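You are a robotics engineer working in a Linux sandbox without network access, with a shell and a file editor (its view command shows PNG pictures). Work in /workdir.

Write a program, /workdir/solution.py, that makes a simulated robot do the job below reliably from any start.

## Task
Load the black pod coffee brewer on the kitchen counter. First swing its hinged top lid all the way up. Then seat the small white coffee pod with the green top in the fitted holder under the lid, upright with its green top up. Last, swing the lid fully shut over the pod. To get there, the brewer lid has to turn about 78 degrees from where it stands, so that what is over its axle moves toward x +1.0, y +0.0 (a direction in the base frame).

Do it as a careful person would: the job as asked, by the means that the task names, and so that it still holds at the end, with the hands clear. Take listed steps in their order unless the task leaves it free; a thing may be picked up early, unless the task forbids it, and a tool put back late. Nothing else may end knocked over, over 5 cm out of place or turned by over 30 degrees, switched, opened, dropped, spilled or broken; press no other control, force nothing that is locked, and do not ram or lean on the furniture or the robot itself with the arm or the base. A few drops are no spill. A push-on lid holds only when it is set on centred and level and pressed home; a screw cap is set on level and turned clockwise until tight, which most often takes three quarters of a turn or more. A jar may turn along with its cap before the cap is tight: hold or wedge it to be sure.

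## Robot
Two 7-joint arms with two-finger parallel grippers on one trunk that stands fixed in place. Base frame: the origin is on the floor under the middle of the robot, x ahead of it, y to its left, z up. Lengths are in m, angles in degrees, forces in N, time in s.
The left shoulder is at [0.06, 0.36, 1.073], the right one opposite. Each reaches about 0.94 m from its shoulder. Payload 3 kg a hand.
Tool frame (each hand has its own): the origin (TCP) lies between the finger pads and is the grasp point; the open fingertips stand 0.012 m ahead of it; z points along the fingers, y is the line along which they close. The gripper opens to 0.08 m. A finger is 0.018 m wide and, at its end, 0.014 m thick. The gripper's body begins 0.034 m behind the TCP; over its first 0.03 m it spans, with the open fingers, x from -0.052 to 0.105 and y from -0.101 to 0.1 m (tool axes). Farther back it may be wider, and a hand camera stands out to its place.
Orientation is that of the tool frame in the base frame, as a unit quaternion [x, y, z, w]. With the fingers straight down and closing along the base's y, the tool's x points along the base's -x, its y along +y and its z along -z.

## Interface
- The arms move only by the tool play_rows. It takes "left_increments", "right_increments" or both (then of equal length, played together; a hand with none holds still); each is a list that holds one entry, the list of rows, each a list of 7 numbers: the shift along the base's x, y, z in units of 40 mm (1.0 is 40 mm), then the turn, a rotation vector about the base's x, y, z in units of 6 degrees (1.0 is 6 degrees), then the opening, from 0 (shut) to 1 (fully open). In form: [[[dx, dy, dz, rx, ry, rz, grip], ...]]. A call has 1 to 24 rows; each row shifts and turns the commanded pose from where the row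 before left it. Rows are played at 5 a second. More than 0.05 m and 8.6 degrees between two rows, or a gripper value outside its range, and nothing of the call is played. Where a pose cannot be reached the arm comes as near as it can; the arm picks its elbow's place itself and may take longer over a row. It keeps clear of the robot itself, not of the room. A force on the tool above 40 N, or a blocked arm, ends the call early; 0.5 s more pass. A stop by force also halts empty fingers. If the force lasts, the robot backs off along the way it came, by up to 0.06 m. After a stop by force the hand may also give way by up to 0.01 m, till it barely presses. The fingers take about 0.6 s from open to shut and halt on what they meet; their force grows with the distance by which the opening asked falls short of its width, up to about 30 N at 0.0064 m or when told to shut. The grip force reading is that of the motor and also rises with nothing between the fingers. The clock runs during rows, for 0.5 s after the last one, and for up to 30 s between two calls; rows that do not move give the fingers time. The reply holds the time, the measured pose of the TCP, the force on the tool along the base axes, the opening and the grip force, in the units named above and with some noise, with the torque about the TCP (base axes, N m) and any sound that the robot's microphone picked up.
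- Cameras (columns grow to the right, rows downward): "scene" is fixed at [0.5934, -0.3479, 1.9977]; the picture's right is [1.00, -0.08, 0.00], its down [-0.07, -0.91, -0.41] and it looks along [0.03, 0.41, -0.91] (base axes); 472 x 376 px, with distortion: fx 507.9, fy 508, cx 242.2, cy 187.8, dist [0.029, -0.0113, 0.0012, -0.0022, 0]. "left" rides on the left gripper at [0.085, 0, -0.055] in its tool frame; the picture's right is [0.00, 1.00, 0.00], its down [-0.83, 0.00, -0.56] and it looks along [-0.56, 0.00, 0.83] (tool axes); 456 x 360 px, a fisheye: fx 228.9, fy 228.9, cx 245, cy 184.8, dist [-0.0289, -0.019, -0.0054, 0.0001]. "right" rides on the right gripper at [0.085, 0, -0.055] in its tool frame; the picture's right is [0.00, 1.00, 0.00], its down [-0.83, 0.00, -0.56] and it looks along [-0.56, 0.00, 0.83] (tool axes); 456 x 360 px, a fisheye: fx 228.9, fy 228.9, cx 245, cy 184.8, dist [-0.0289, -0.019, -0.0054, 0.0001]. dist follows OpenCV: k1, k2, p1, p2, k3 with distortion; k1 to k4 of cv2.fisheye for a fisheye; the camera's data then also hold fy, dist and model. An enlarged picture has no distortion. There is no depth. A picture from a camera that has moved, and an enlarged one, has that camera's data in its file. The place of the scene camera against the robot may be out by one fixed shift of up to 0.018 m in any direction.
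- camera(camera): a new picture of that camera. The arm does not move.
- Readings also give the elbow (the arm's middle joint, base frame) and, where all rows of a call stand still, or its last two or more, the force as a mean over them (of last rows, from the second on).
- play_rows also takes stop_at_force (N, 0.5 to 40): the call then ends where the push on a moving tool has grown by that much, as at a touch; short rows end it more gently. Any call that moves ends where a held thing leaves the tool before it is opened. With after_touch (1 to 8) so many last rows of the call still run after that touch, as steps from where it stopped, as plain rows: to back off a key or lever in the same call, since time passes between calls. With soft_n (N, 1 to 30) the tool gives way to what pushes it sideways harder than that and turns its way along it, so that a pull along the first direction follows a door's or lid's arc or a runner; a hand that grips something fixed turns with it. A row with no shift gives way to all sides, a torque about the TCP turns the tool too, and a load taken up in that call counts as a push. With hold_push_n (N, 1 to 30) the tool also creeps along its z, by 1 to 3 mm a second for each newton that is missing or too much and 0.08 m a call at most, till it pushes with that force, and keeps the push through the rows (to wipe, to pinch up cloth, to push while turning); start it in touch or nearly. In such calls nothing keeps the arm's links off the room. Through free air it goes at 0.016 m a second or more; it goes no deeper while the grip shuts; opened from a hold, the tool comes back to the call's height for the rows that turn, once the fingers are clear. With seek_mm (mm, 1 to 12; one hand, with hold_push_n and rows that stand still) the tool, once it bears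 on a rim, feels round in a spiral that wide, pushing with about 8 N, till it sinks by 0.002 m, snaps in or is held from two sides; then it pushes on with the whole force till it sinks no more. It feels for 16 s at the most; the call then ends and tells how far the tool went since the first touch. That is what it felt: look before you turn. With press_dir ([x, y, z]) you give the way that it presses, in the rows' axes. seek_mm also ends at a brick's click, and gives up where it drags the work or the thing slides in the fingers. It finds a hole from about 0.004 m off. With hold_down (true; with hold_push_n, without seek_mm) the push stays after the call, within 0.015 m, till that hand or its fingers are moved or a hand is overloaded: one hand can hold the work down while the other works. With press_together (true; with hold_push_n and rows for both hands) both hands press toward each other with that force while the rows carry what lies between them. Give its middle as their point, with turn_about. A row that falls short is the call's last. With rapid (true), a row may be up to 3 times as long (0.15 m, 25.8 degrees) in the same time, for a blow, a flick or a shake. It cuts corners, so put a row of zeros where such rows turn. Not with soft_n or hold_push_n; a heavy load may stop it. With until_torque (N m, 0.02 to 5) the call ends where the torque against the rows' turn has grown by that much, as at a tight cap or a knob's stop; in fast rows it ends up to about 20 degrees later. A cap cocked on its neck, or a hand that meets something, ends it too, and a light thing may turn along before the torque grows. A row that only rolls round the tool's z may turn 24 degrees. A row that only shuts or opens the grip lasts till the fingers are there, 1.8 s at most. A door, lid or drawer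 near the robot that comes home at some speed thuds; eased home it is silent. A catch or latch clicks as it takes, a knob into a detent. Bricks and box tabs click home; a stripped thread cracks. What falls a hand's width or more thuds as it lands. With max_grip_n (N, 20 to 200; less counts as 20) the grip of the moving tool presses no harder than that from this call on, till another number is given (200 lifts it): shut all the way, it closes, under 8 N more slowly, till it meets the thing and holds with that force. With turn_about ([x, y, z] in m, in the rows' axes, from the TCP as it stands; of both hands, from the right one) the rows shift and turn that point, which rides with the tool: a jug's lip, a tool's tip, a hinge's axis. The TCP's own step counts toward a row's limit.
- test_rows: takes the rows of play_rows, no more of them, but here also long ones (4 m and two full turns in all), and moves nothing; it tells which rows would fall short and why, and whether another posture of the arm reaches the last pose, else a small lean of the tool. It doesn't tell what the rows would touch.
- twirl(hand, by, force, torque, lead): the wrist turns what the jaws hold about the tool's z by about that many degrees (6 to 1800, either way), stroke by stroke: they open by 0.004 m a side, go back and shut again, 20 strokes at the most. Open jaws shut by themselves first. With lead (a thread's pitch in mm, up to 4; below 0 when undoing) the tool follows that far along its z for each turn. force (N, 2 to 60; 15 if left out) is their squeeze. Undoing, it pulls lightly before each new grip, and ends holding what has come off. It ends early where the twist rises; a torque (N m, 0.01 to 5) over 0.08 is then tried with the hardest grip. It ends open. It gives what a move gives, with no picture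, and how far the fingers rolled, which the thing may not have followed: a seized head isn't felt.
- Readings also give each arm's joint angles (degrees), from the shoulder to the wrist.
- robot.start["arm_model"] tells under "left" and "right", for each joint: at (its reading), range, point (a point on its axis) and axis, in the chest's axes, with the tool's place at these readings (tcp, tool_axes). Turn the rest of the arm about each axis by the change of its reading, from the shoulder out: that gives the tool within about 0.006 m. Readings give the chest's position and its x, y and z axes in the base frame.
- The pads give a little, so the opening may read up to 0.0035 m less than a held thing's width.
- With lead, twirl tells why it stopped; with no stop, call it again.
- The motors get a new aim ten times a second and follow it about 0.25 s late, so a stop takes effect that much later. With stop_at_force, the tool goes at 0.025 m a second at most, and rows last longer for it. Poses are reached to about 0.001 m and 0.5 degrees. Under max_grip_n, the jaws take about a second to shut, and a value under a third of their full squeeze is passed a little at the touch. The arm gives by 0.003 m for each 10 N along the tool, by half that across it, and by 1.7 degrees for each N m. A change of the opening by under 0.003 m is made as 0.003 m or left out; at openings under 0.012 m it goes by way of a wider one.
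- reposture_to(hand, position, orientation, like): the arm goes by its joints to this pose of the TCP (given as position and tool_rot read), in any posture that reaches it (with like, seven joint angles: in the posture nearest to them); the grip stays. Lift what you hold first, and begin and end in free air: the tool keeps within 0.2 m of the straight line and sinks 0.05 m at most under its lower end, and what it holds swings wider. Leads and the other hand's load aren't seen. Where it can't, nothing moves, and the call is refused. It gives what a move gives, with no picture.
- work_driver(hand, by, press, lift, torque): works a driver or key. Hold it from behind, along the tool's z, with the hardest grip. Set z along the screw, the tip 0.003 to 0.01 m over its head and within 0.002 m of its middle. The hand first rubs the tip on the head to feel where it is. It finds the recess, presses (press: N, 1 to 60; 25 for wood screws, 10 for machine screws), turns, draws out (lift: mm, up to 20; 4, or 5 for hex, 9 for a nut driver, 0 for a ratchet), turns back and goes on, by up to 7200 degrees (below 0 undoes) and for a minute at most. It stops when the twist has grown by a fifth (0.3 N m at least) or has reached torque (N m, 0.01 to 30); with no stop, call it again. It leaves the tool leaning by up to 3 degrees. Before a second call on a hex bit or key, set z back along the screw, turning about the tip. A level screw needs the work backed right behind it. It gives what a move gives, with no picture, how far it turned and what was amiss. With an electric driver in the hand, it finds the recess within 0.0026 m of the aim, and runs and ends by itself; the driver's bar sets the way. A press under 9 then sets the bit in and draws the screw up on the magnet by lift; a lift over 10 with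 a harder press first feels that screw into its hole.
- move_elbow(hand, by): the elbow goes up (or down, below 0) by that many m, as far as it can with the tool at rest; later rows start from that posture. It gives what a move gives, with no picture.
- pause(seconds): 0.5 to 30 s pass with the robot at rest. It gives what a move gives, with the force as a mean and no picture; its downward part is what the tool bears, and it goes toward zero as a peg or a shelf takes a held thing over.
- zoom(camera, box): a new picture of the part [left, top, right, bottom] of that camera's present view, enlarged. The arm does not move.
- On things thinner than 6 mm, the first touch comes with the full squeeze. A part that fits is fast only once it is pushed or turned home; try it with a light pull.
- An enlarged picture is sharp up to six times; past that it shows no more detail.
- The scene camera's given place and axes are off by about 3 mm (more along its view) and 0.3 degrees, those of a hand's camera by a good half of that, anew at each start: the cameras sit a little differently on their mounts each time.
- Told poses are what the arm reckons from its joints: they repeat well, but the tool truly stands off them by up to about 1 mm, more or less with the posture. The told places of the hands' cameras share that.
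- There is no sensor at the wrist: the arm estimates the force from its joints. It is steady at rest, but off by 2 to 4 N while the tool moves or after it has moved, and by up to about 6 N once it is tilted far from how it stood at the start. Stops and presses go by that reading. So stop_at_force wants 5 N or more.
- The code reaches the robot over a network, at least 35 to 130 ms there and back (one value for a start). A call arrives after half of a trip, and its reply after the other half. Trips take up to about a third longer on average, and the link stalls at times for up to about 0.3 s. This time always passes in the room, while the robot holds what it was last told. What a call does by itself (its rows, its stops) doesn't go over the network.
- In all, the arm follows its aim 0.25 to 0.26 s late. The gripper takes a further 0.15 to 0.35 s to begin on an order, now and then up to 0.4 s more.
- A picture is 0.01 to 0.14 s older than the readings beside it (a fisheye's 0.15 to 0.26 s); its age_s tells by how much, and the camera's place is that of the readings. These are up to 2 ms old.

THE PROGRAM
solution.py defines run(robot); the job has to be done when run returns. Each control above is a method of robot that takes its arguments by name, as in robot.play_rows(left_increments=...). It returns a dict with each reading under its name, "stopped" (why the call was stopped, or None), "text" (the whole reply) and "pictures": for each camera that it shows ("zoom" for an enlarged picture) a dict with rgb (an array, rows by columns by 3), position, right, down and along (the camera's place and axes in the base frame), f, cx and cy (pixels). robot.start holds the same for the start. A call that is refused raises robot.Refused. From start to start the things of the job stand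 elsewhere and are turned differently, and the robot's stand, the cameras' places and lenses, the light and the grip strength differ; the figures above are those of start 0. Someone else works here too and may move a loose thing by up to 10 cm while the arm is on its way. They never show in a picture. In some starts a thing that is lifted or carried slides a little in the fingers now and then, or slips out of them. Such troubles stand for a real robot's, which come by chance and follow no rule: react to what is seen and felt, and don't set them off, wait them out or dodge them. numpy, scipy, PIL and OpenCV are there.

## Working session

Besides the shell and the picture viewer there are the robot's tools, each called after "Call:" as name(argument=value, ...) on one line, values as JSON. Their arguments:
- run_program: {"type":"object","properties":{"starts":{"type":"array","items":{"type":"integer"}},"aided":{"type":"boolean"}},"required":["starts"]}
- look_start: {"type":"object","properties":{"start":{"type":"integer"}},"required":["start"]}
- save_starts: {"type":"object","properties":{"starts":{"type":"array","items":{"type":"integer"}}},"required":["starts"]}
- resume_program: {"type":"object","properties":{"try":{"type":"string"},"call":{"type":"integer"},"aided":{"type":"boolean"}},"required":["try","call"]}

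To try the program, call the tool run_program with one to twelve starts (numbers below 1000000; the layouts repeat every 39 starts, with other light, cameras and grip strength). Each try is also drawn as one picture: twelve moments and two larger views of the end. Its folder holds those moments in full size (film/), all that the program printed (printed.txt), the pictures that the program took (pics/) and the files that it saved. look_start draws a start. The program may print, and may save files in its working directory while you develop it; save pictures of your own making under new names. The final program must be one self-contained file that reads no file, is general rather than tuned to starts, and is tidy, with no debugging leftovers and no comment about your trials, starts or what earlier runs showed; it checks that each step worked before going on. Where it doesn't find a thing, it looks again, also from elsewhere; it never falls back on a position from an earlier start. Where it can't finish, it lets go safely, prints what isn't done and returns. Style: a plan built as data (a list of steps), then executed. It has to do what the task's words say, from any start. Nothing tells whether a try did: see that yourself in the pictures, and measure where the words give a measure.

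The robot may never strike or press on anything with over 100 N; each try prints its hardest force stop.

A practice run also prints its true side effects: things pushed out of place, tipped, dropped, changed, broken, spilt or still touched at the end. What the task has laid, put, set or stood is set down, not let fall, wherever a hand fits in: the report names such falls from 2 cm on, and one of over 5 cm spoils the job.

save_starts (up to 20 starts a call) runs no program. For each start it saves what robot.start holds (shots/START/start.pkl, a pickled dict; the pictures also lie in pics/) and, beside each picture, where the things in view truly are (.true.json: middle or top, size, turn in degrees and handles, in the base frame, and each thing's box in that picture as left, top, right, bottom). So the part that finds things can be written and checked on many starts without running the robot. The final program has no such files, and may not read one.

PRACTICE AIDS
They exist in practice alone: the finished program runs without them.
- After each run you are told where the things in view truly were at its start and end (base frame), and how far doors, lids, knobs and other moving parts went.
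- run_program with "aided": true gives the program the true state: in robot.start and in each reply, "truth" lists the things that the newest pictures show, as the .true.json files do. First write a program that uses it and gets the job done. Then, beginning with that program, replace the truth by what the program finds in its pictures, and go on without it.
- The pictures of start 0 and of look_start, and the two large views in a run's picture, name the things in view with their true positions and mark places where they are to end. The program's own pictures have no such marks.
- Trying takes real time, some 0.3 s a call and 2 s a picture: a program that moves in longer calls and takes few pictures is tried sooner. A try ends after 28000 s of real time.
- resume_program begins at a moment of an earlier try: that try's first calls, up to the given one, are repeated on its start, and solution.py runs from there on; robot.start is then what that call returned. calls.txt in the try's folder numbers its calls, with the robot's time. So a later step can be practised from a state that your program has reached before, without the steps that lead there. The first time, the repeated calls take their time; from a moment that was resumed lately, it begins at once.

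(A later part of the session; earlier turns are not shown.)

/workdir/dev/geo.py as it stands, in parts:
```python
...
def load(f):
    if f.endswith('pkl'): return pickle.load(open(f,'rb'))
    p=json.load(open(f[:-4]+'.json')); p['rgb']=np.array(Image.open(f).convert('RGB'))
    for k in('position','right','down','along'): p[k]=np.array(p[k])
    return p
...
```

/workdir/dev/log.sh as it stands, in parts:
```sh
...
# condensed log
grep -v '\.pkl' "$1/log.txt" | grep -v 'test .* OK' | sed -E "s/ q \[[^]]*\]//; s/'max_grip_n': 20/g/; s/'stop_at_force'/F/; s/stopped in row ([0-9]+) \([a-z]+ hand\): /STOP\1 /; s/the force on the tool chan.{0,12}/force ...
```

View /workdir/runs/015_start27/film.png

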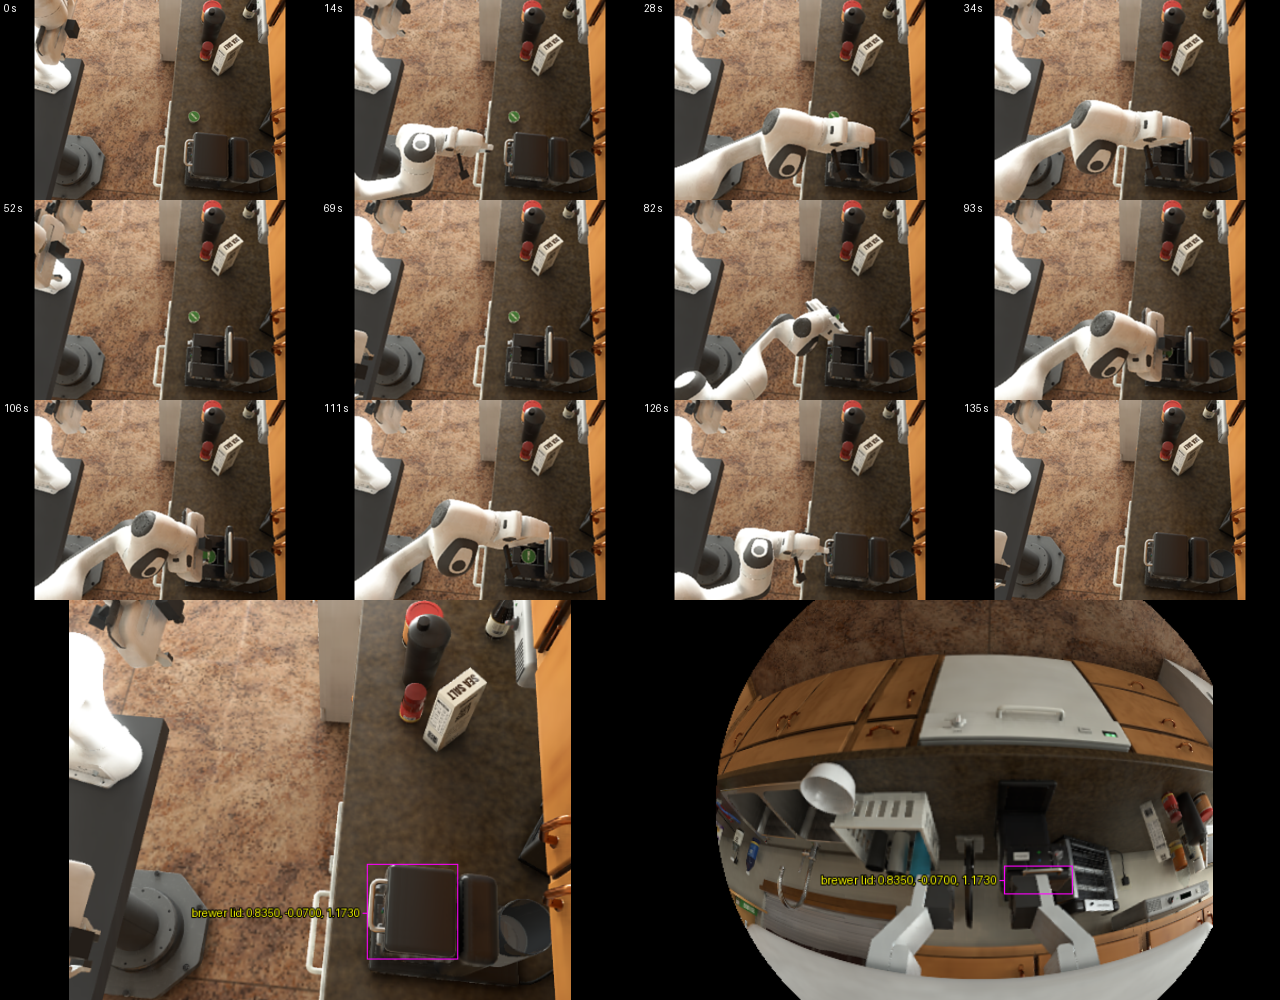

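```bash
cd /workdir && grep -v 'pkl\|test .* OK' runs/015_start35/log.txt | sed -E "s/lid \([^)]*\)//; s/F \[[^]]*\]//; s/'max_grip_n': 20/g/; s/, / /g" | awk '$1>=76 && $1<=129 || /^#/' | grep -v '{g}' | sed -n '8,44p' | cut -c1-170; python3 -c "
import pickle
S=pickle.load(open('shots/0/start.pkl','rb'))
for h in('left','right'): print([j['range'] for j in S['arm_model'][h]['joints']] if 'joints' in S['arm_model'][h] else S['arm_model'][h])"
```

```text
# plan_transfer: 3.4 l spot pick t5 h-7 tw7 place t5 h-60 tw60 pitch90
# examine: left 0.99 pitch 90 h 84 at [0.657 0.032 0.926] err [-1.6 -1.5  0.7] tilt 90 yaw 174.0
77 t 121.6 right 12 {} [0.7343 -0.1693 1.2811]  op 0.0238 q [-27 14 51 86 -26 57 31]  []  pod ([0.656 0.033 0.925] 90 173.0)
# follow_brewer: [ 0.8446 -0.1711  0.9107]
81 t 125.0 right 12 {} [0.3793 -0.1999 1.3297]  op 0.0238 q [-16 -52 26 124 19 84 5]  []  pod ([0.656 0.033 0.925] 90 173.0)
# examine: left 0.97 pitch 90 h 82 at [0.654 0.031 0.926] err [-1.8 -1.7  0.7] tilt 90 yaw 173.0
# plan_transfer: 3.3 r SEAT pick t50 h82 tw-262 place t40 h-1 tw1 pitch0
88 t 137.4 right 24 {} [0.4347 0.0059 1.1277]  op 0.0799 q [33 -18 10 139 30 33 -137]  []  pod ([0.656 0.033 0.925] 90 173.0)
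89 t 143.2 right 17 {} [0.6519 0.0059 0.9936]  op 0.0799 q [138 -82 -95 108 -63 36 -209]  []  pod ([0.707 -0.034 0.925] 90 176.0)
# examine: right 0.40 pitch 90 h 93 at [ 0.625 -0.024  0.926] err [-82.1  10.4   0.7] tilt 90 yaw 176.0
92 t 147.5 right 6 {'stop_at_force': 15} [0.6462 -0.0321 1.0261]  op 0.0799 q [132 -84 -90 112 -63 42 -209]  []  pod ([0.707 -0.034 0.925] 90 176.0)
94 t 153.1 right 24 {} [0.3808 -0.066 1.208]  op 0.0799 q [86 -46 -35 140 -30 58 -39]  []  pod ([0.707 -0.034 0.925] 90 176.0)
95 t 157.1 right 17 {} [0.381 -0.1999 1.3298]  op 0.0799 q [53 -44 -12 123 -21 86 42]  []  pod ([0.707 -0.034 0.925] 90 176.0)
97 t 160.5 right 12 {} [0.734 -0.1693 1.2805]  op 0.0799 q [46 10 -31 88 -5 53 19]  []  pod ([0.707 -0.034 0.925] 90 176.0)
# follow_brewer: [ 0.8446 -0.1711  0.9107]
101 t 163.9 right 12 {} [0.3794 -0.2009 1.3299]  op 0.0799 q [54 -45 -12 124 -22 85 43]  []  pod ([0.707 -0.034 0.925] 90 176.0)
# examine: left 0.95 pitch 90 h 85 at [ 0.705 -0.037  0.926] err [-1.5 -3.1  0.7] tilt 90 yaw 176.0
# plan_transfer: 4.5 l spot pick t5 h-95 tw95 place t5 h-105 tw105 pitch90
108 t 171.1 left 18 {} [0.7065 -0.0334 0.9929]  op 0.0799 q [11 46 31 68 -18 69 -56]  []  pod ([0.707 -0.034 0.925] 90 176.0)
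# examine: left 0.96 pitch 90 h 86 at [ 0.708 -0.033  0.926] err [0.8 0.8 0.7] tilt 90 yaw 176.0
110 t 172.6 left 2 {} [0.7079 -0.0303 0.9943]  op 0.0799 q [10 46 31 68 -18 69 -56]  []  pod ([0.707 -0.034 0.925] 90 176.0)
111 t 175.7 left 7 {'stop_at_force': 8} [0.7079 -0.0302 0.9328]  op 0.0799 q [10 49 29 72 -20 62 -55]  []  pod ([0.707 -0.034 0.925] 90 176.0)
114 t 182.0 left 6 {} [0.7078 -0.0304 0.9944]  op 0.0301 q [10 45 30 69 -18 68 -56]  []  pod ([0.708 -0.035 0.987] 89 176.0)
116 t 184.8 left 9 {} [0.7128 0.1938 0.9933]  op 0.0301 q [-16 30 35 94 -14 61 -83]  []  pod ([0.712 0.19 0.985] 90 165.0)
118 t 187.4 left 4 {} [0.7126 0.1938 0.9535]  op 0.0301 q [-15 33 34 96 -15 57 -83]  []  pod ([0.711 0.189 0.946] 90 165.0)
119 t 190.8 left 14 {'stop_at_force': 6} [0.7122 0.1938 0.9328]  op 0.0301 q [-15 34 33 97 -16 54 -82] stopped in row 14 (left hand): the force on the tool changed []  po
120 t 191.8 left 2 {} [0.7123 0.1941 0.9338]  op 0.0301 q [-15 34 33 97 -16 54 -82]  []  pod ([0.711 0.19 0.926] 90 165.0)
123 t 196.0 left 5 {} [0.7124 0.1929 0.9938]  op 0.052 q [-16 30 34 94 -13 61 -83]  []  pod ([0.712 0.191 0.925] 90 165.0)
125 t 200.2 left 17 {} [0.3789 0.3007 1.3303]  op 0.052 q [-29 -56 20 128 22 86 -12]  []  pod ([0.712 0.191 0.925] 90 165.0)
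# examine: left 0.95 pitch 90 h 75 at [0.708 0.188 0.926] err [-4.3 -2.9  0.7] tilt 90 yaw 165.0
# plan_transfer: 1.7 r SEAT pick t50 h75 tw-255 place t40 h-1 tw1 pitch0
# follow_brewer: [ 0.8446 -0.1711  0.9107]
# examine: left 0.95 pitch 90 h 75 at [0.708 0.188 0.926] err [-4.1 -2.6  0.7] tilt 90 yaw 165.0
# plan_transfer: 1.7 r SEAT pick t50 h75 tw-255 place t40 h-1 tw1 pitch0
# follow_brewer: [ 0.8446 -0.1711  0.9107]
# examine: left 0.95 pitch 90 h 75 at [0.708 0.188 0.926] err [-4.2 -2.7  0.7] tilt 90 yaw 165.0
# plan_transfer: 1.7 r SEAT pick t50 h75 tw-255 place t40 h-1 tw1 pitch0
{'at': [23.68, -13.93, 9.66, 80.7, 2.54, 113.03, 33.92], 'range': [[-164.0, 164.0], [-99.0, 99.0], [-164.0, 164.0], [6.0, 174.0], [-164.0, 164.0], [-33.0, 179.0], [-209.0, 119.0]], 'point': [[0.06, 0.36, 0.0], [0.06, 0.36, 0.0], [-0.0097, 0.3906, 0.3067], [0.0571, 0.3462, 0.3263], [0.3212, 0.1633, 0.5523], [0.3212, 0.1633, 0.5523], [0.3941, 0.114, 0.4452]], 'axis': [[0.0, 0.0, -1.0], [0.4017, 0.9158, 0.0], [0.2204, -0.0967, -0.9706], [0.5452, 0.8374, 0.0404], [-0.7626, 0.5153, -0.3909], [0.5601, 0.8284, -0.0005], [0.0005, 0.0003, 1.0]], 'slides': [False, False, False, False, False, False, False], 'tcp': [0.394, 0.114, 0.3452], 'tool_axes': [[-1.0, 0.0024, 0.0005], [0.0024, 1.0, -0.0003], [-0.0005, -0.0003, -1.0]]}
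{'at': [13.74, -24.03, 8.4, 85.33, 3.91, 118.47, 23.38], 'range': [[-164.0, 164.0], [-99.0, 99.0], [-164.0, 164.0], [6.0, 174.0], [-164.0, 164.0], [-33.0, 179.0], [-209.0, 119.0]], 'point': [[0.06, -0.36, 0.0], [0.06, -0.36, 0.0], [-0.065, -0.3906, 0.2886], [0.0045, -0.3612, 0.3218], [0.2766, -0.2381, 0.577], [0.2766, -0.2381, 0.577], [0.3573, -0.2033, 0.4699]], 'axis': [[0.0, 0.0, 1.0], [-0.2375, 0.9714, 0.0], [-0.3956, -0.0967, 0.9133], [-0.3645, 0.9293, -0.0595], [0.808, 0.3474, 0.4759], [-0.3953, 0.9186, 0.0006], [-0.001, 0.0002, -1.0]], 'slides': [False, False, False, False, False, False, False], 'tcp': [0.3572, -0.2033, 0.3699], 'tool_axes': [[-1.0, 0.0016, 0.001], [0.0016, 1.0, 0.0002], [-0.001, 0.0002, -1.0]]}
```

```bash
cd /workdir && cat build.sh && wc -l src/*.py && cat src/00_core.py
```

```text
#!/bin/sh
# build.sh [dev files...] : solution.py from src/, with development files appended if given
cd /workdir; cat src/*.py "$@" > solution.py; python3 -c "import solution"; rm -rf __pycache__
  260 src/00_core.py
  139 src/10_brewer.py
  133 src/20_pod.py
  123 src/30_room.py
  104 src/40_planner.py
  399 src/50_job.py
 1158 total
"""Load a pod coffee brewer: swing the lid up, seat the pod in its holder, swing the lid shut.

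Lengths are in m, angles in degrees. A tool pose is six numbers: the TCP's position, the lean of
the fingers from straight down toward x and toward y, and the twist about the fingers.
"""
import contextlib
import copy
import functools
import itertools
import math
from collections import namedtuple

import cv2
import numpy as np
from scipy import ndimage, optimize, signal
from scipy.spatial.transform import Rotation

UP = np.array([0.0, 0.0, 1.0])
FINGERS_DOWN = Rotation.from_quat([0, 1, 0, 0])
FULL_OPENING = 0.08


class Trouble(Exception):
    """Something did not go as planned."""


# ---------------------------------------------------------------- poses

def turn(axis, angle):
    return Rotation.from_euler(axis, angle, degrees=True)


def unit(vectors):
    return vectors / np.linalg.norm(vectors, axis=-1, keepdims=True)


def wrapped(angle, period=360):
    return (angle + period / 2) % period - period / 2


def level_direction(heading):
    return np.array([math.cos(math.radians(heading)), math.sin(math.radians(heading)), 0.0])


def heading_of(vector):
    return math.degrees(math.atan2(vector[1], vector[0]))


def make_pose(position, tilt, heading=0.0, roll=0.0):
    """Fingers tilted toward a heading; at roll 0 the camera rides on the hand's low side."""
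    return np.array([*position, *(tilt * level_direction(heading)[:2]), roll - heading])


def shifted(pose, shift):
    return pose + np.array([*shift, 0, 0, 0])


def rotation_of(poses):
    nothing = np.zeros_like(poses[..., 5])
    lean = np.stack([poses[..., 4], -poses[..., 3], nothing], axis=-1)
    twist = np.stack([nothing, nothing, poses[..., 5]], axis=-1)
    return Rotation.from_rotvec(np.radians(lean)) * FINGERS_DOWN * Rotation.from_rotvec(np.radians(twist))


def backed(pose, distance):
    return shifted(pose, -distance * rotation_of(pose).apply(UP))


def pose_from(position, rotation, twist_near):
    fingers = rotation.apply(UP)
    tilt = math.degrees(math.acos(np.clip(-fingers[2], -1, 1)))
    pose = np.array([*position, *(tilt * level_direction(heading_of(fingers))[:2]), 0.0])
    twist = math.degrees((rotation_of(pose).inv() * rotation).as_rotvec()[2])
    pose[5] = twist_near + wrapped(twist - twist_near)
    return pose


def subdivided(path, step, swing):
    """The path's poses with more between them, no farther apart than step and swing."""
    poses = [path[0]]
    for start, end in zip(path, path[1:]):
        change = end - start
        angle = np.linalg.norm(change[3:5]) + abs(change[5])
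        count = math.ceil(max(np.linalg.norm(change[:3]) / step, angle / swing, 1))
        poses.extend(np.linspace(start, end, count + 1)[1:])
    return np.array(poses)


# ---------------------------------------------------------------- cameras and hands

class View:
    """A picture together with the camera that took it."""

    def __init__(self, picture):
        self.rgb = np.asarray(picture["rgb"], np.float32)
        self.origin = np.array(picture["position"], float)
        self.axes = np.array([picture["right"], picture["down"], picture["along"]], float)
        self.focal = np.array([picture["f"], picture.get("fy", picture["f"])], float)
        self.centre = np.array([picture["cx"], picture["cy"]], float)
        self.dist = np.array(picture.get("dist", np.zeros(5)), float)
        self.fisheye = picture.get("model") == "fisheye"

    def halved(self):
        half = copy.copy(self)
        half.rgb = cv2.resize(self.rgb, None, fx=0.5, fy=0.5, interpolation=cv2.INTER_AREA)
        half.focal, half.centre = self.focal / 2, (self.centre - 0.5) / 2
        return half

    def project(self, points):
        local = (points - self.origin) @ self.axes.T
        flat = local[..., :2] / np.maximum(local[..., 2:], 1e-4)
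        radius = np.maximum(np.linalg.norm(flat, axis=-1, keepdims=True), 1e-9)
        if self.fisheye:
            angle = np.arctan(radius)
            flat = flat * angle / radius * np.polyval([*self.dist[::-1], 1], angle ** 2)
        elif self.dist.any():
            flat = flat * np.polyval([self.dist[1], self.dist[0], 1], np.minimum(radius, 1) ** 2)
        return flat * self.focal + self.centre

    def rays(self, pixels):
        flat = ((np.asarray(pixels, float) - self.centre) / self.focal).reshape(-1, 1, 2)
        undistort = cv2.fisheye.undistortPoints if self.fisheye else cv2.undistortPoints
        flat = undistort(flat, np.eye(3), self.dist).reshape(-1, 2)
        return unit(np.column_stack([flat, np.ones(len(flat))]) @ self.axes)

    def on_level(self, pixels, height):
        """Where the pixels' rays meet the level plane at this height."""
        rays = self.rays(pixels)
        return self.origin + rays * ((height - self.origin[2]) / np.minimum(rays[:, 2:], -1e-3))

    def sample(self, image, points, outside=0.0):
        pixels = self.project(points)
        return ndimage.map_coordinates(image, [pixels[..., 1], pixels[..., 0]], order=1, cval=outside)

    def cover(self, shapes):
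        """How much of each pixel these convex shapes cover; each is given by its corners."""
        canvas = np.zeros(self.rgb.shape[:2], np.uint8)
        for corners in shapes:
            pixels = np.clip(self.project(corners), -2000, 2000) * 16
            cv2.fillConvexPoly(canvas, cv2.convexHull(pixels.astype(np.int32)), 255, cv2.LINE_AA, 4)
        return canvas.astype(np.float32) / 255

    def tint(self, channel, *others):
        """How far one colour channel stands above the others, as a share of itself."""
        rgb = cv2.GaussianBlur(self.rgb, (0, 0), 0.8)
        return (rgb[..., channel] - rgb[..., others].max(axis=-1)) / (rgb[..., channel] + 10)


class Camera:
    """A camera that is fixed in the room, or one that rides on a hand."""

    def __init__(self, robot, name, hand=None):
        self.robot, self.name, self.hand = robot, name, hand
        self.model = View(robot.start["pictures"][name])
        if hand:
            into_tool = rotation_of(hand.pose).inv()
            self.mount = into_tool.apply([self.model.origin - hand.pose[:3], *self.model.axes])

    def look(self):
        return View(self.robot.camera(camera=self.name)["pictures"][self.name])

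    def close_up(self, point, radius):
        """An enlarged picture of the ball with this radius about the point."""
        model = self.model
        if self.hand:
            mount = rotation_of(self.hand.pose).apply(self.mount)
            model.origin, model.axes = self.hand.pose[:3] + mount[0], mount[1:]
        size = np.array(model.rgb.shape[1::-1])
        half = model.focal[0] * math.atan2(radius, np.linalg.norm(point - model.origin))
        half = np.clip(half, 20, size.min() / 2 - 1)
        middle = np.clip(model.project(point), half, size - half - 1)
        box = [int(round(edge)) for edge in (*(middle - half), *(middle + half))]
        return View(self.robot.zoom(camera=self.name, box=box)["pictures"]["zoom"])

    def finger_shapes(self):
        """The corners of a box round each finger that rides along with the camera."""
        if not self.hand:
            return []
        inner, pose = self.hand.opening / 2 - 0.0005, self.hand.pose
        corners = np.array(list(itertools.product([-0.01, 0.01], [inner, inner + 0.02], [-0.03, 0.014])))
        return [pose[:3] + rotation_of(pose).apply(corners * [1, side, 1]) for side in (-1, 1)]


class Hand:
    """One arm with its gripper and its camera."""

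    def __init__(self, robot, name):
        self.robot, self.name = robot, name
        self.side = 1 if name == "left" else -1
        self.shoulder = np.array([0.06, 0.36 * self.side, 1.073])
        self.lookout = make_pose([0.38, 0.05 + 0.25 * self.side, 1.33], 20)
        self.pose = np.zeros(6)
        self.read(robot.start)
        self.asked_opening = FULL_OPENING
        self.camera = Camera(robot, name, self)

    def read(self, reply):
        rotation = Rotation.from_quat(reply[self.name + "_tool_rot"])
        self.pose = pose_from(reply[self.name + "_position"], rotation, self.pose[5])
        self.opening = reply[self.name + "_opening"]
        self.heard_click = "click" in reply.get("text", "")

    def is_at(self, pose):
        miss = self.pose - pose
        return np.linalg.norm(miss[:3]) < 0.008 and np.abs(miss[3:]).max() < 4

    def easy_twist(self, poses):
        """The twist at the middle of the wrist's range when the tool is at these poses."""
        outward = poses[..., :2] - self.shoulder[:2]
        return 68 * self.side - np.degrees(np.arctan2(outward[..., 1], outward[..., 0]))

    def unwound(self, poses):
        """The same poses, with the twists by which the wrist reaches them."""
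        poses, easy = np.array(poses), self.easy_twist(np.asarray(poses))
        poses[..., 5] = easy + wrapped(poses[..., 5] - easy)
        return poses

    def rows(self, path, step, swing):
        poses = subdivided([self.pose, *path], step, swing)
        rotations = rotation_of(poses)
        turns = np.degrees((rotations[1:] * rotations[:-1].inv()).as_rotvec())
        grips = np.full(len(turns), self.asked_opening / FULL_OPENING)
        return np.column_stack([np.diff(poses[:, :3], axis=0) / 0.04, turns / 6, grips]).tolist()

    def play(self, rows, **options):
        """Plays the rows; returns why they were stopped, if they were."""
        for first in range(0, len(rows), 24):
            reply = self.robot.play_rows(**{self.name + "_increments": [rows[first:first + 24]]}, **options)
            self.read(reply)
            if reply["stopped"]:
                return reply["stopped"]
        return None

    def move(self, *path, step=0.035):
        """Goes through the poses, and makes sure that it has arrived."""
        stopped = self.play(self.rows([*path, path[-1]], step, 8))
        if stopped or not self.is_at(path[-1]):
            raise Trouble(f"the {self.name} hand did not arrive ({stopped or 'out of reach'})")

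    def feel(self, *path, force, step=0.004):
        """Goes slowly through the poses till something resists; returns whether it did."""
        return bool(self.play(self.rows(path, step, 3), stop_at_force=force))

    def set_opening(self, opening):
        """Drives the fingers with a gentle force; returns the opening at which they come to rest."""
        self.asked_opening = float(np.clip(opening, 0, FULL_OPENING))
        row = [0.0] * 6 + [self.asked_opening / FULL_OPENING]
        self.play([row] * 3, max_grip_n=20)
        return self.opening

    def can_follow(self, path):
        rows = self.rows(path, 0.3, 45)
        if len(rows) > 24:
            return False
        try:
            return "every row is in reach" in self.robot.test_rows(**{self.name + "_increments": [rows]})
        except self.robot.Refused:
            return False
```

```bash
cd /workdir && cat src/10_brewer.py src/20_pod.py
```

```text
# ---------------------------------------------------------------- the brewer

class Brewer:
    """The brewer's build and place. Its frame: on the counter under the hinge, x toward its back."""

    HINGE = np.array([0.0, 0.0, 0.262])
    GREEN_LAMP = np.array([-0.116, 0.0, 0.210])
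    LAMP_SPACING = 0.02
    LAMP_SIZE = 0.0055
    BAR = np.array([-0.139, 0.0, 0.001])
    BAR_RADIUS = 0.00525
    LID_UP = 80.0
    TRAY_HEIGHT = 0.027
    DECK_HEIGHT = 0.25
    HOLDER = np.array([-0.06, 0.0, 0.2])
    BODY_BOXES = np.array([
        [[-0.116, -0.070, 0.180], [0.060, 0.070, DECK_HEIGHT]],   # head
        [[-0.131, -0.056, 0.208], [-0.116, 0.056, 0.236]],        # button and dial
        [[-0.005, -0.075, 0.000], [0.200, 0.075, 0.280]],         # column and tank
        [[-0.135, -0.080, 0.000], [0.000, 0.080, TRAY_HEIGHT]]])  # drip tray
    LID_BOXES = np.array([
        [[-0.118, -0.065, -0.011], [0.005, 0.065, 0.011]],        # lid, about the hinge
        [[-0.145, -0.044, -0.005], [-0.118, 0.044, 0.007]]])      # handle

    def __init__(self, lamp, heading=0.0, lid=0.0):
        self.lamp, self.heading, self.lid = np.array(lamp), heading, lid

    @property
    def counter_height(self):
        return self.lamp[2] - self.GREEN_LAMP[2]

    def at(self, local):
        return self.lamp + (np.asarray(local) - self.GREEN_LAMP) @ turn("z", self.heading).as_matrix().T

    def local(self, points):
        return self.GREEN_LAMP + (points - self.lamp) @ turn("z", self.heading).as_matrix()

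    def bar(self, angle):
        return self.at(self.HINGE + turn("y", angle).apply(self.BAR))

    def bar_angle(self, point):
        arm = self.local(point) - self.HINGE
        return math.degrees(math.atan2(arm[2], -arm[0]) - math.atan2(self.BAR[2], -self.BAR[0]))

    def distance(self, points):
        """How far the points are from the brewer; below zero inside it."""
        body = self.local(points)
        lid = (body - self.HINGE) @ turn("y", self.lid).as_matrix()
        return np.minimum(box_distance(body, self.BODY_BOXES), box_distance(lid, self.LID_BOXES))

    def hides(self, point, eye):
        return self.distance(np.linspace(eye, point, 200)).min() < 0

    def resting_places(self, eye, ray, above):
        """Points of the ray that lie this far above the deck, the tray or the counter, with that height."""
        for level, box in ((self.DECK_HEIGHT, 0), (self.TRAY_HEIGHT, 3), (0.0, None)):
            height = self.counter_height + level
            point = eye + ray * (height + above - eye[2]) / min(ray[2], -1e-3)
            supported = box is None or box_distance(self.local(point - above * UP), self.BODY_BOXES[[box]]) < 0.005
            if supported and not self.hides(point, eye):
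                yield point, height


def box_distance(points, boxes):
    nearest = np.inf
    for low, high in boxes:
        beyond = np.maximum(low - points, points - high)
        outside = np.linalg.norm(np.maximum(beyond, 0), axis=-1)
        nearest = np.minimum(nearest, outside + np.minimum(beyond.max(axis=-1), 0))
    return nearest


def blobs(mask, least_area):
    """The middle and the area of each patch in the mask."""
    _, _, stats, middles = cv2.connectedComponentsWithStats(mask.astype(np.uint8))
    return [(middle, area) for middle, area in zip(middles[1:], stats[1:, cv2.CC_STAT_AREA]) if area >= least_area]


def meeting_point(lines):
    """The point nearest to all the lines, each an origin and a direction."""
    across = [np.eye(3) - np.outer(direction, direction) for _, direction in lines]
    return np.linalg.solve(sum(across), sum(m @ origin for m, (origin, _) in zip(across, lines)))


def coloured_spots(view, channel, *others):
    """The patches in which one colour channel stands out from the surroundings, cut at half their strength."""
    rgb = cv2.GaussianBlur(view.rgb, (0, 0), 0.8)
    excess = rgb[..., channel] - rgb[..., others].max(axis=-1)
    excess -= cv2.medianBlur(np.clip(excess + 128, 0, 255).astype(np.uint8), 51) - 128.0
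    peak = cv2.dilate(excess, np.ones((9, 9)))
    return blobs((excess > peak / 2) & (peak > 10) & (view.tint(channel, *others) > 0.08), 5)


def lamp_lines(view):
    """Two lines through the green lamp, from the sight of it and of the blue lamp over it; or None."""
    best, least_error = None, 1.0
    spots = itertools.product(coloured_spots(view, 1, 0, 2), coloured_spots(view, 2, 0, 1))
    for (green, green_area), (blue, blue_area) in spots:
        shades = [view.rgb[round(row), round(column)].max() for column, row in (green, blue, (green + blue) / 2)]
        if np.linalg.norm(green - blue) < 5 or shades[2] > 0.8 * min(shades[:2]):
            continue
        to_green, to_blue = view.rays([green, blue])
        lines = [(view.origin, to_green), (view.origin - Brewer.LAMP_SPACING * UP, to_blue)]
        offset = meeting_point(lines) - view.origin
        distance = offset @ to_green
        if not 0.05 < distance < 1.0:
            continue
        widths = np.sqrt(np.array([green_area, blue_area]) * 4 / math.pi)
        blurred_width = math.hypot(Brewer.LAMP_SIZE * view.focal[0] / distance, 3)
        error = max(np.linalg.norm(offset - distance * to_green) / 0.0015,
                    np.abs(np.log(widths / blurred_width)).max() / 0.6)
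        if error < least_error:
            best, least_error = lines, error
    return best


def handle_likeness(view, brewer, angle):
    """How well the picture shows a light bar with two sharp edges before a black lid at this angle."""
    def shades(points):
        return np.log(8 + np.stack([view.sample(view.rgb[..., c], points) for c in range(3)], axis=-1))

    middle, along = brewer.bar(angle), level_direction(brewer.heading + 90)
    across = Brewer.BAR_RADIUS * unit(np.cross(along, middle - view.origin))
    lines = middle + np.outer([-1.25, -0.75, 0, 0.75, 1.25], across)
    bar = shades(lines[:, None] + np.outer(np.linspace(-0.027, 0.027, 12), along))
    lid_front = list(itertools.product([-0.11], [-0.055, 0.055], [-0.004, 0, 0.004]))
    lid = shades(brewer.at(Brewer.HINGE + turn("y", angle).apply(lid_front)))
    edges = np.linalg.norm(np.median(bar[[1, 3]] - bar[[0, 4]], axis=1), axis=-1)
    return math.sqrt(edges.prod()) + 1.5 * (bar[1:4].mean() - np.percentile(lid.mean(axis=1), 70))


def heading_from_handle(view):
    """Which way the brewer faces, from a view down on its lamps and its shut lid's handle."""
    lamp, headings = meeting_point(lamp_lines(view)), np.arange(-30, 30.1, 0.5)
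    scores = np.array([max(handle_likeness(view, Brewer(lamp, heading), angle) for angle in np.arange(-2, 2.1, 0.25))
                       for heading in headings])
    return float(np.average(headings, weights=np.maximum(scores - scores.max() + 0.5, 0)))


# ---------------------------------------------------------------- the pod

UPRIGHT, LYING, INVERTED = 0, 90, 180
POD_LIKENESS, SURE_POD_LIKENESS = 0.6, 0.82


class Pod:
    """The pod's shape and place. Pitch tips its foot toward the heading; it grips best in line with that."""

    HEIGHT = 0.044
    GRIP_WIDTH = 0.03
    ROUND = np.array([level_direction(angle) for angle in range(0, 360, 20)])
    CUP = np.vstack([0.017 * ROUND - 0.022 * UP, 0.0214 * ROUND + 0.019 * UP])
    RIM = np.vstack([0.0243 * ROUND + 0.019 * UP, 0.0243 * ROUND + 0.022 * UP])
    TOP_RADIUS = 0.023
    TOP = TOP_RADIUS * ROUND + 0.022 * UP

    def __init__(self, centre, pitch, heading, support=-math.inf):
        self.centre, self.pitch, self.heading, self.support = np.array(centre), pitch, heading, support
        self.matrix = Rotation.from_euler("yz", [-pitch, heading], degrees=True).as_matrix()

    @classmethod
    def resting(cls, place, support, pitch, heading):
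        height = cls.GRIP_WIDTH if pitch == LYING else cls.HEIGHT
        return cls([place[0], place[1], support + height / 2], pitch, heading, support)

    def rests_like(self, other):
        swing = wrapped(self.heading - other.heading, 360 if self.pitch == LYING else 90)
        return self.pitch == other.pitch and (abs(swing) < 10 or self.pitch == INVERTED)

    def at(self, local):
        return self.centre + local @ self.matrix.T

    def mask(self, view, parts, scale=1.0):
        """How much of each pixel these parts of the pod cover."""
        floor = [-math.inf, -math.inf, self.support - (scale - 1) * self.GRIP_WIDTH / 2]
        return view.cover([np.maximum(self.at(part * scale), floor) for part in parts])

    def shows_top(self, view):
        return (view.origin - self.at(self.HEIGHT / 2 * UP)) @ self.matrix[:, 2] > 0


class PodMatcher:
    """Compares drawings of the pod with a close-up picture."""

    def __init__(self, view, fingers=()):
        self.sharp, self.view = view, view.halved()
        self.visible = 1 - self.view.cover(fingers)
        green = np.clip((self.view.tint(1, 0, 2) - 0.06) / 0.12, 0, 1)
        green = cv2.morphologyEx(green, cv2.MORPH_CLOSE, cv2.getStructuringElement(cv2.MORPH_ELLIPSE, (13, 13)))
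        pale = cv2.GaussianBlur(np.log(self.view.rgb.min(axis=-1) + 12), (0, 0), 0.8)
        ground = ndimage.percentile_filter(cv2.resize(pale, (19, 19), interpolation=cv2.INTER_AREA), 35, 11)
        lighter = pale - cv2.resize(ground, pale.shape[::-1])
        white = np.minimum(np.clip((lighter - 0.2) / 0.35, 0, 1), 1 - green)
        edges = np.tanh(np.hypot(*np.gradient(pale)) / 0.12)
        self.features = np.array([white, green, 1 - green, edges])

    def weights(self, pod):
        """What each feature of each pixel counts for or against this pod."""
        whole = pod.mask(self.view, [Pod.CUP, Pod.RIM])
        halo = pod.mask(self.view, [Pod.CUP, Pod.RIM], 1.3) - whole
        top = pod.mask(self.view, [Pod.TOP] if pod.shows_top(self.view) else [])
        cup, top, halo, outline = np.array([whole - top, top, halo, whole * (1 - whole)]) * self.visible
        colours = np.array([cup - 0.5 * halo, top - cup - halo, -top]) / max(cup.sum() + top.sum(), 400)
        return np.array([*(0.65 * colours), 0.35 * outline / max(outline.sum(), 10)])

    def score(self, pod):
        """About 1 for a perfect likeness, about 0 for none."""
        return float(np.vdot(self.weights(pod), self.features))

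    def slid_to_best(self, pod):
        """The pod, moved along its support by up to a quarter of the picture to where it fits best."""
        scores = signal.fftconvolve(self.features, self.weights(pod)[:, ::-1, ::-1], "same", (1, 2)).sum(axis=0)
        shifts = (np.indices(scores.shape).reshape(2, -1).T - np.array(scores.shape) // 2)[:, ::-1]
        near = np.linalg.norm(shifts, axis=1) < max(scores.shape) / 4
        pixel = self.view.project(pod.centre) + shifts[near][scores.ravel()[near].argmax()]
        return Pod(self.view.on_level(pixel, pod.centre[2])[0], pod.pitch, pod.heading, pod.support)

    def fit(self, build, steps, rounds=70):
        """The best of the pods build(*changes), with its score; steps are the first changes to try."""
        corners = np.vstack([np.zeros(len(steps)), np.diag(steps)])
        best = optimize.minimize(lambda changes: -self.score(build(*changes)), corners[0], method="Nelder-Mead",
                                 options={"initial_simplex": corners, "maxfev": rounds})
        return -best.fun, build(*best.x)

    def refit(self, pod):
        def moved(dx, dy, swing=0.0):
            return Pod(pod.centre + [dx, dy, 0], pod.pitch, pod.heading + swing, pod.support)
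        return self.fit(moved, [0.004, 0.004, 15] if pod.pitch == LYING else [0.004, 0.004])

    def resting_pod(self, place, support):
        """The pod that best explains the picture near this place, standing or lying, with its score."""
        attitudes = [(UPRIGHT, 0), (INVERTED, 0)] + [(LYING, heading) for heading in range(0, 360, 30)]
        rough = [Pod.resting(place, support, *attitude) for attitude in attitudes]
        for _ in range(2):
            rough = [max(pod, self.slid_to_best(pod), key=self.score) for pod in rough]
        score, pod = max(map(self.refit, sorted(rough, key=self.score)[-4:]), key=lambda found: found[0])
        if pod.pitch == UPRIGHT:
            pod = Pod(pod.centre, UPRIGHT, self.lettering_heading(pod), support)
        return score, pod

    def lettering_heading(self, pod):
        """The direction of the print on the top, which runs along the sides that the fingers hold best."""
        spots = np.mgrid[-0.019:0.019:60j, -0.019:0.019:60j].reshape(2, -1).T
        spots = spots[np.linalg.norm(spots, axis=1) < 0.019]
        points = pod.centre + np.column_stack([spots, np.full(len(spots), Pod.HEIGHT / 2)])
        pale = self.sharp.sample(self.sharp.rgb.min(axis=-1), points)
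        letters = spots[pale >= np.percentile(pale, 90)]
        return heading_of(np.linalg.eigh(np.cov(letters.T))[1][:, 1])


def counter_colour(view, brewer):
    beside = np.mgrid[-0.13:0.05:10j, -0.4:0.4:40j, 0:0:1j].reshape(3, -1).T
    points = brewer.at(beside[np.abs(beside[:, 1]) > 0.1])
    return np.array([np.nanmedian(view.sample(view.rgb[..., c], points, np.nan)) for c in range(3)])


def pod_hints(view, brewer):
    """Places, each with its support's height, where a green or white patch has the pod's size. Green first."""
    green = view.tint(1, 0, 2) > 0.15
    white = view.rgb.min(axis=-1) > 2.2 * counter_colour(view, brewer).min()
    hints = []
    for mask, above, least in ((green, 0.035, 0.1), (white | green, 0.02, 0.45)):
        for middle, area in sorted(blobs(mask, 8), key=lambda blob: -blob[1]):
            for place, support in brewer.resting_places(view.origin, view.rays(middle)[0], above):
                size = area / (Pod.HEIGHT * view.focal[0] / np.linalg.norm(place - view.origin)) ** 2
                x, y, _ = brewer.local(place)
                known = any(np.linalg.norm(place - other) < 0.04 for other, _ in hints)
                if least < size < 2.2 and -0.3 < x < 0.35 and abs(y) < 0.9 and not known:
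                    hints.append((place, support))
    return hints
```

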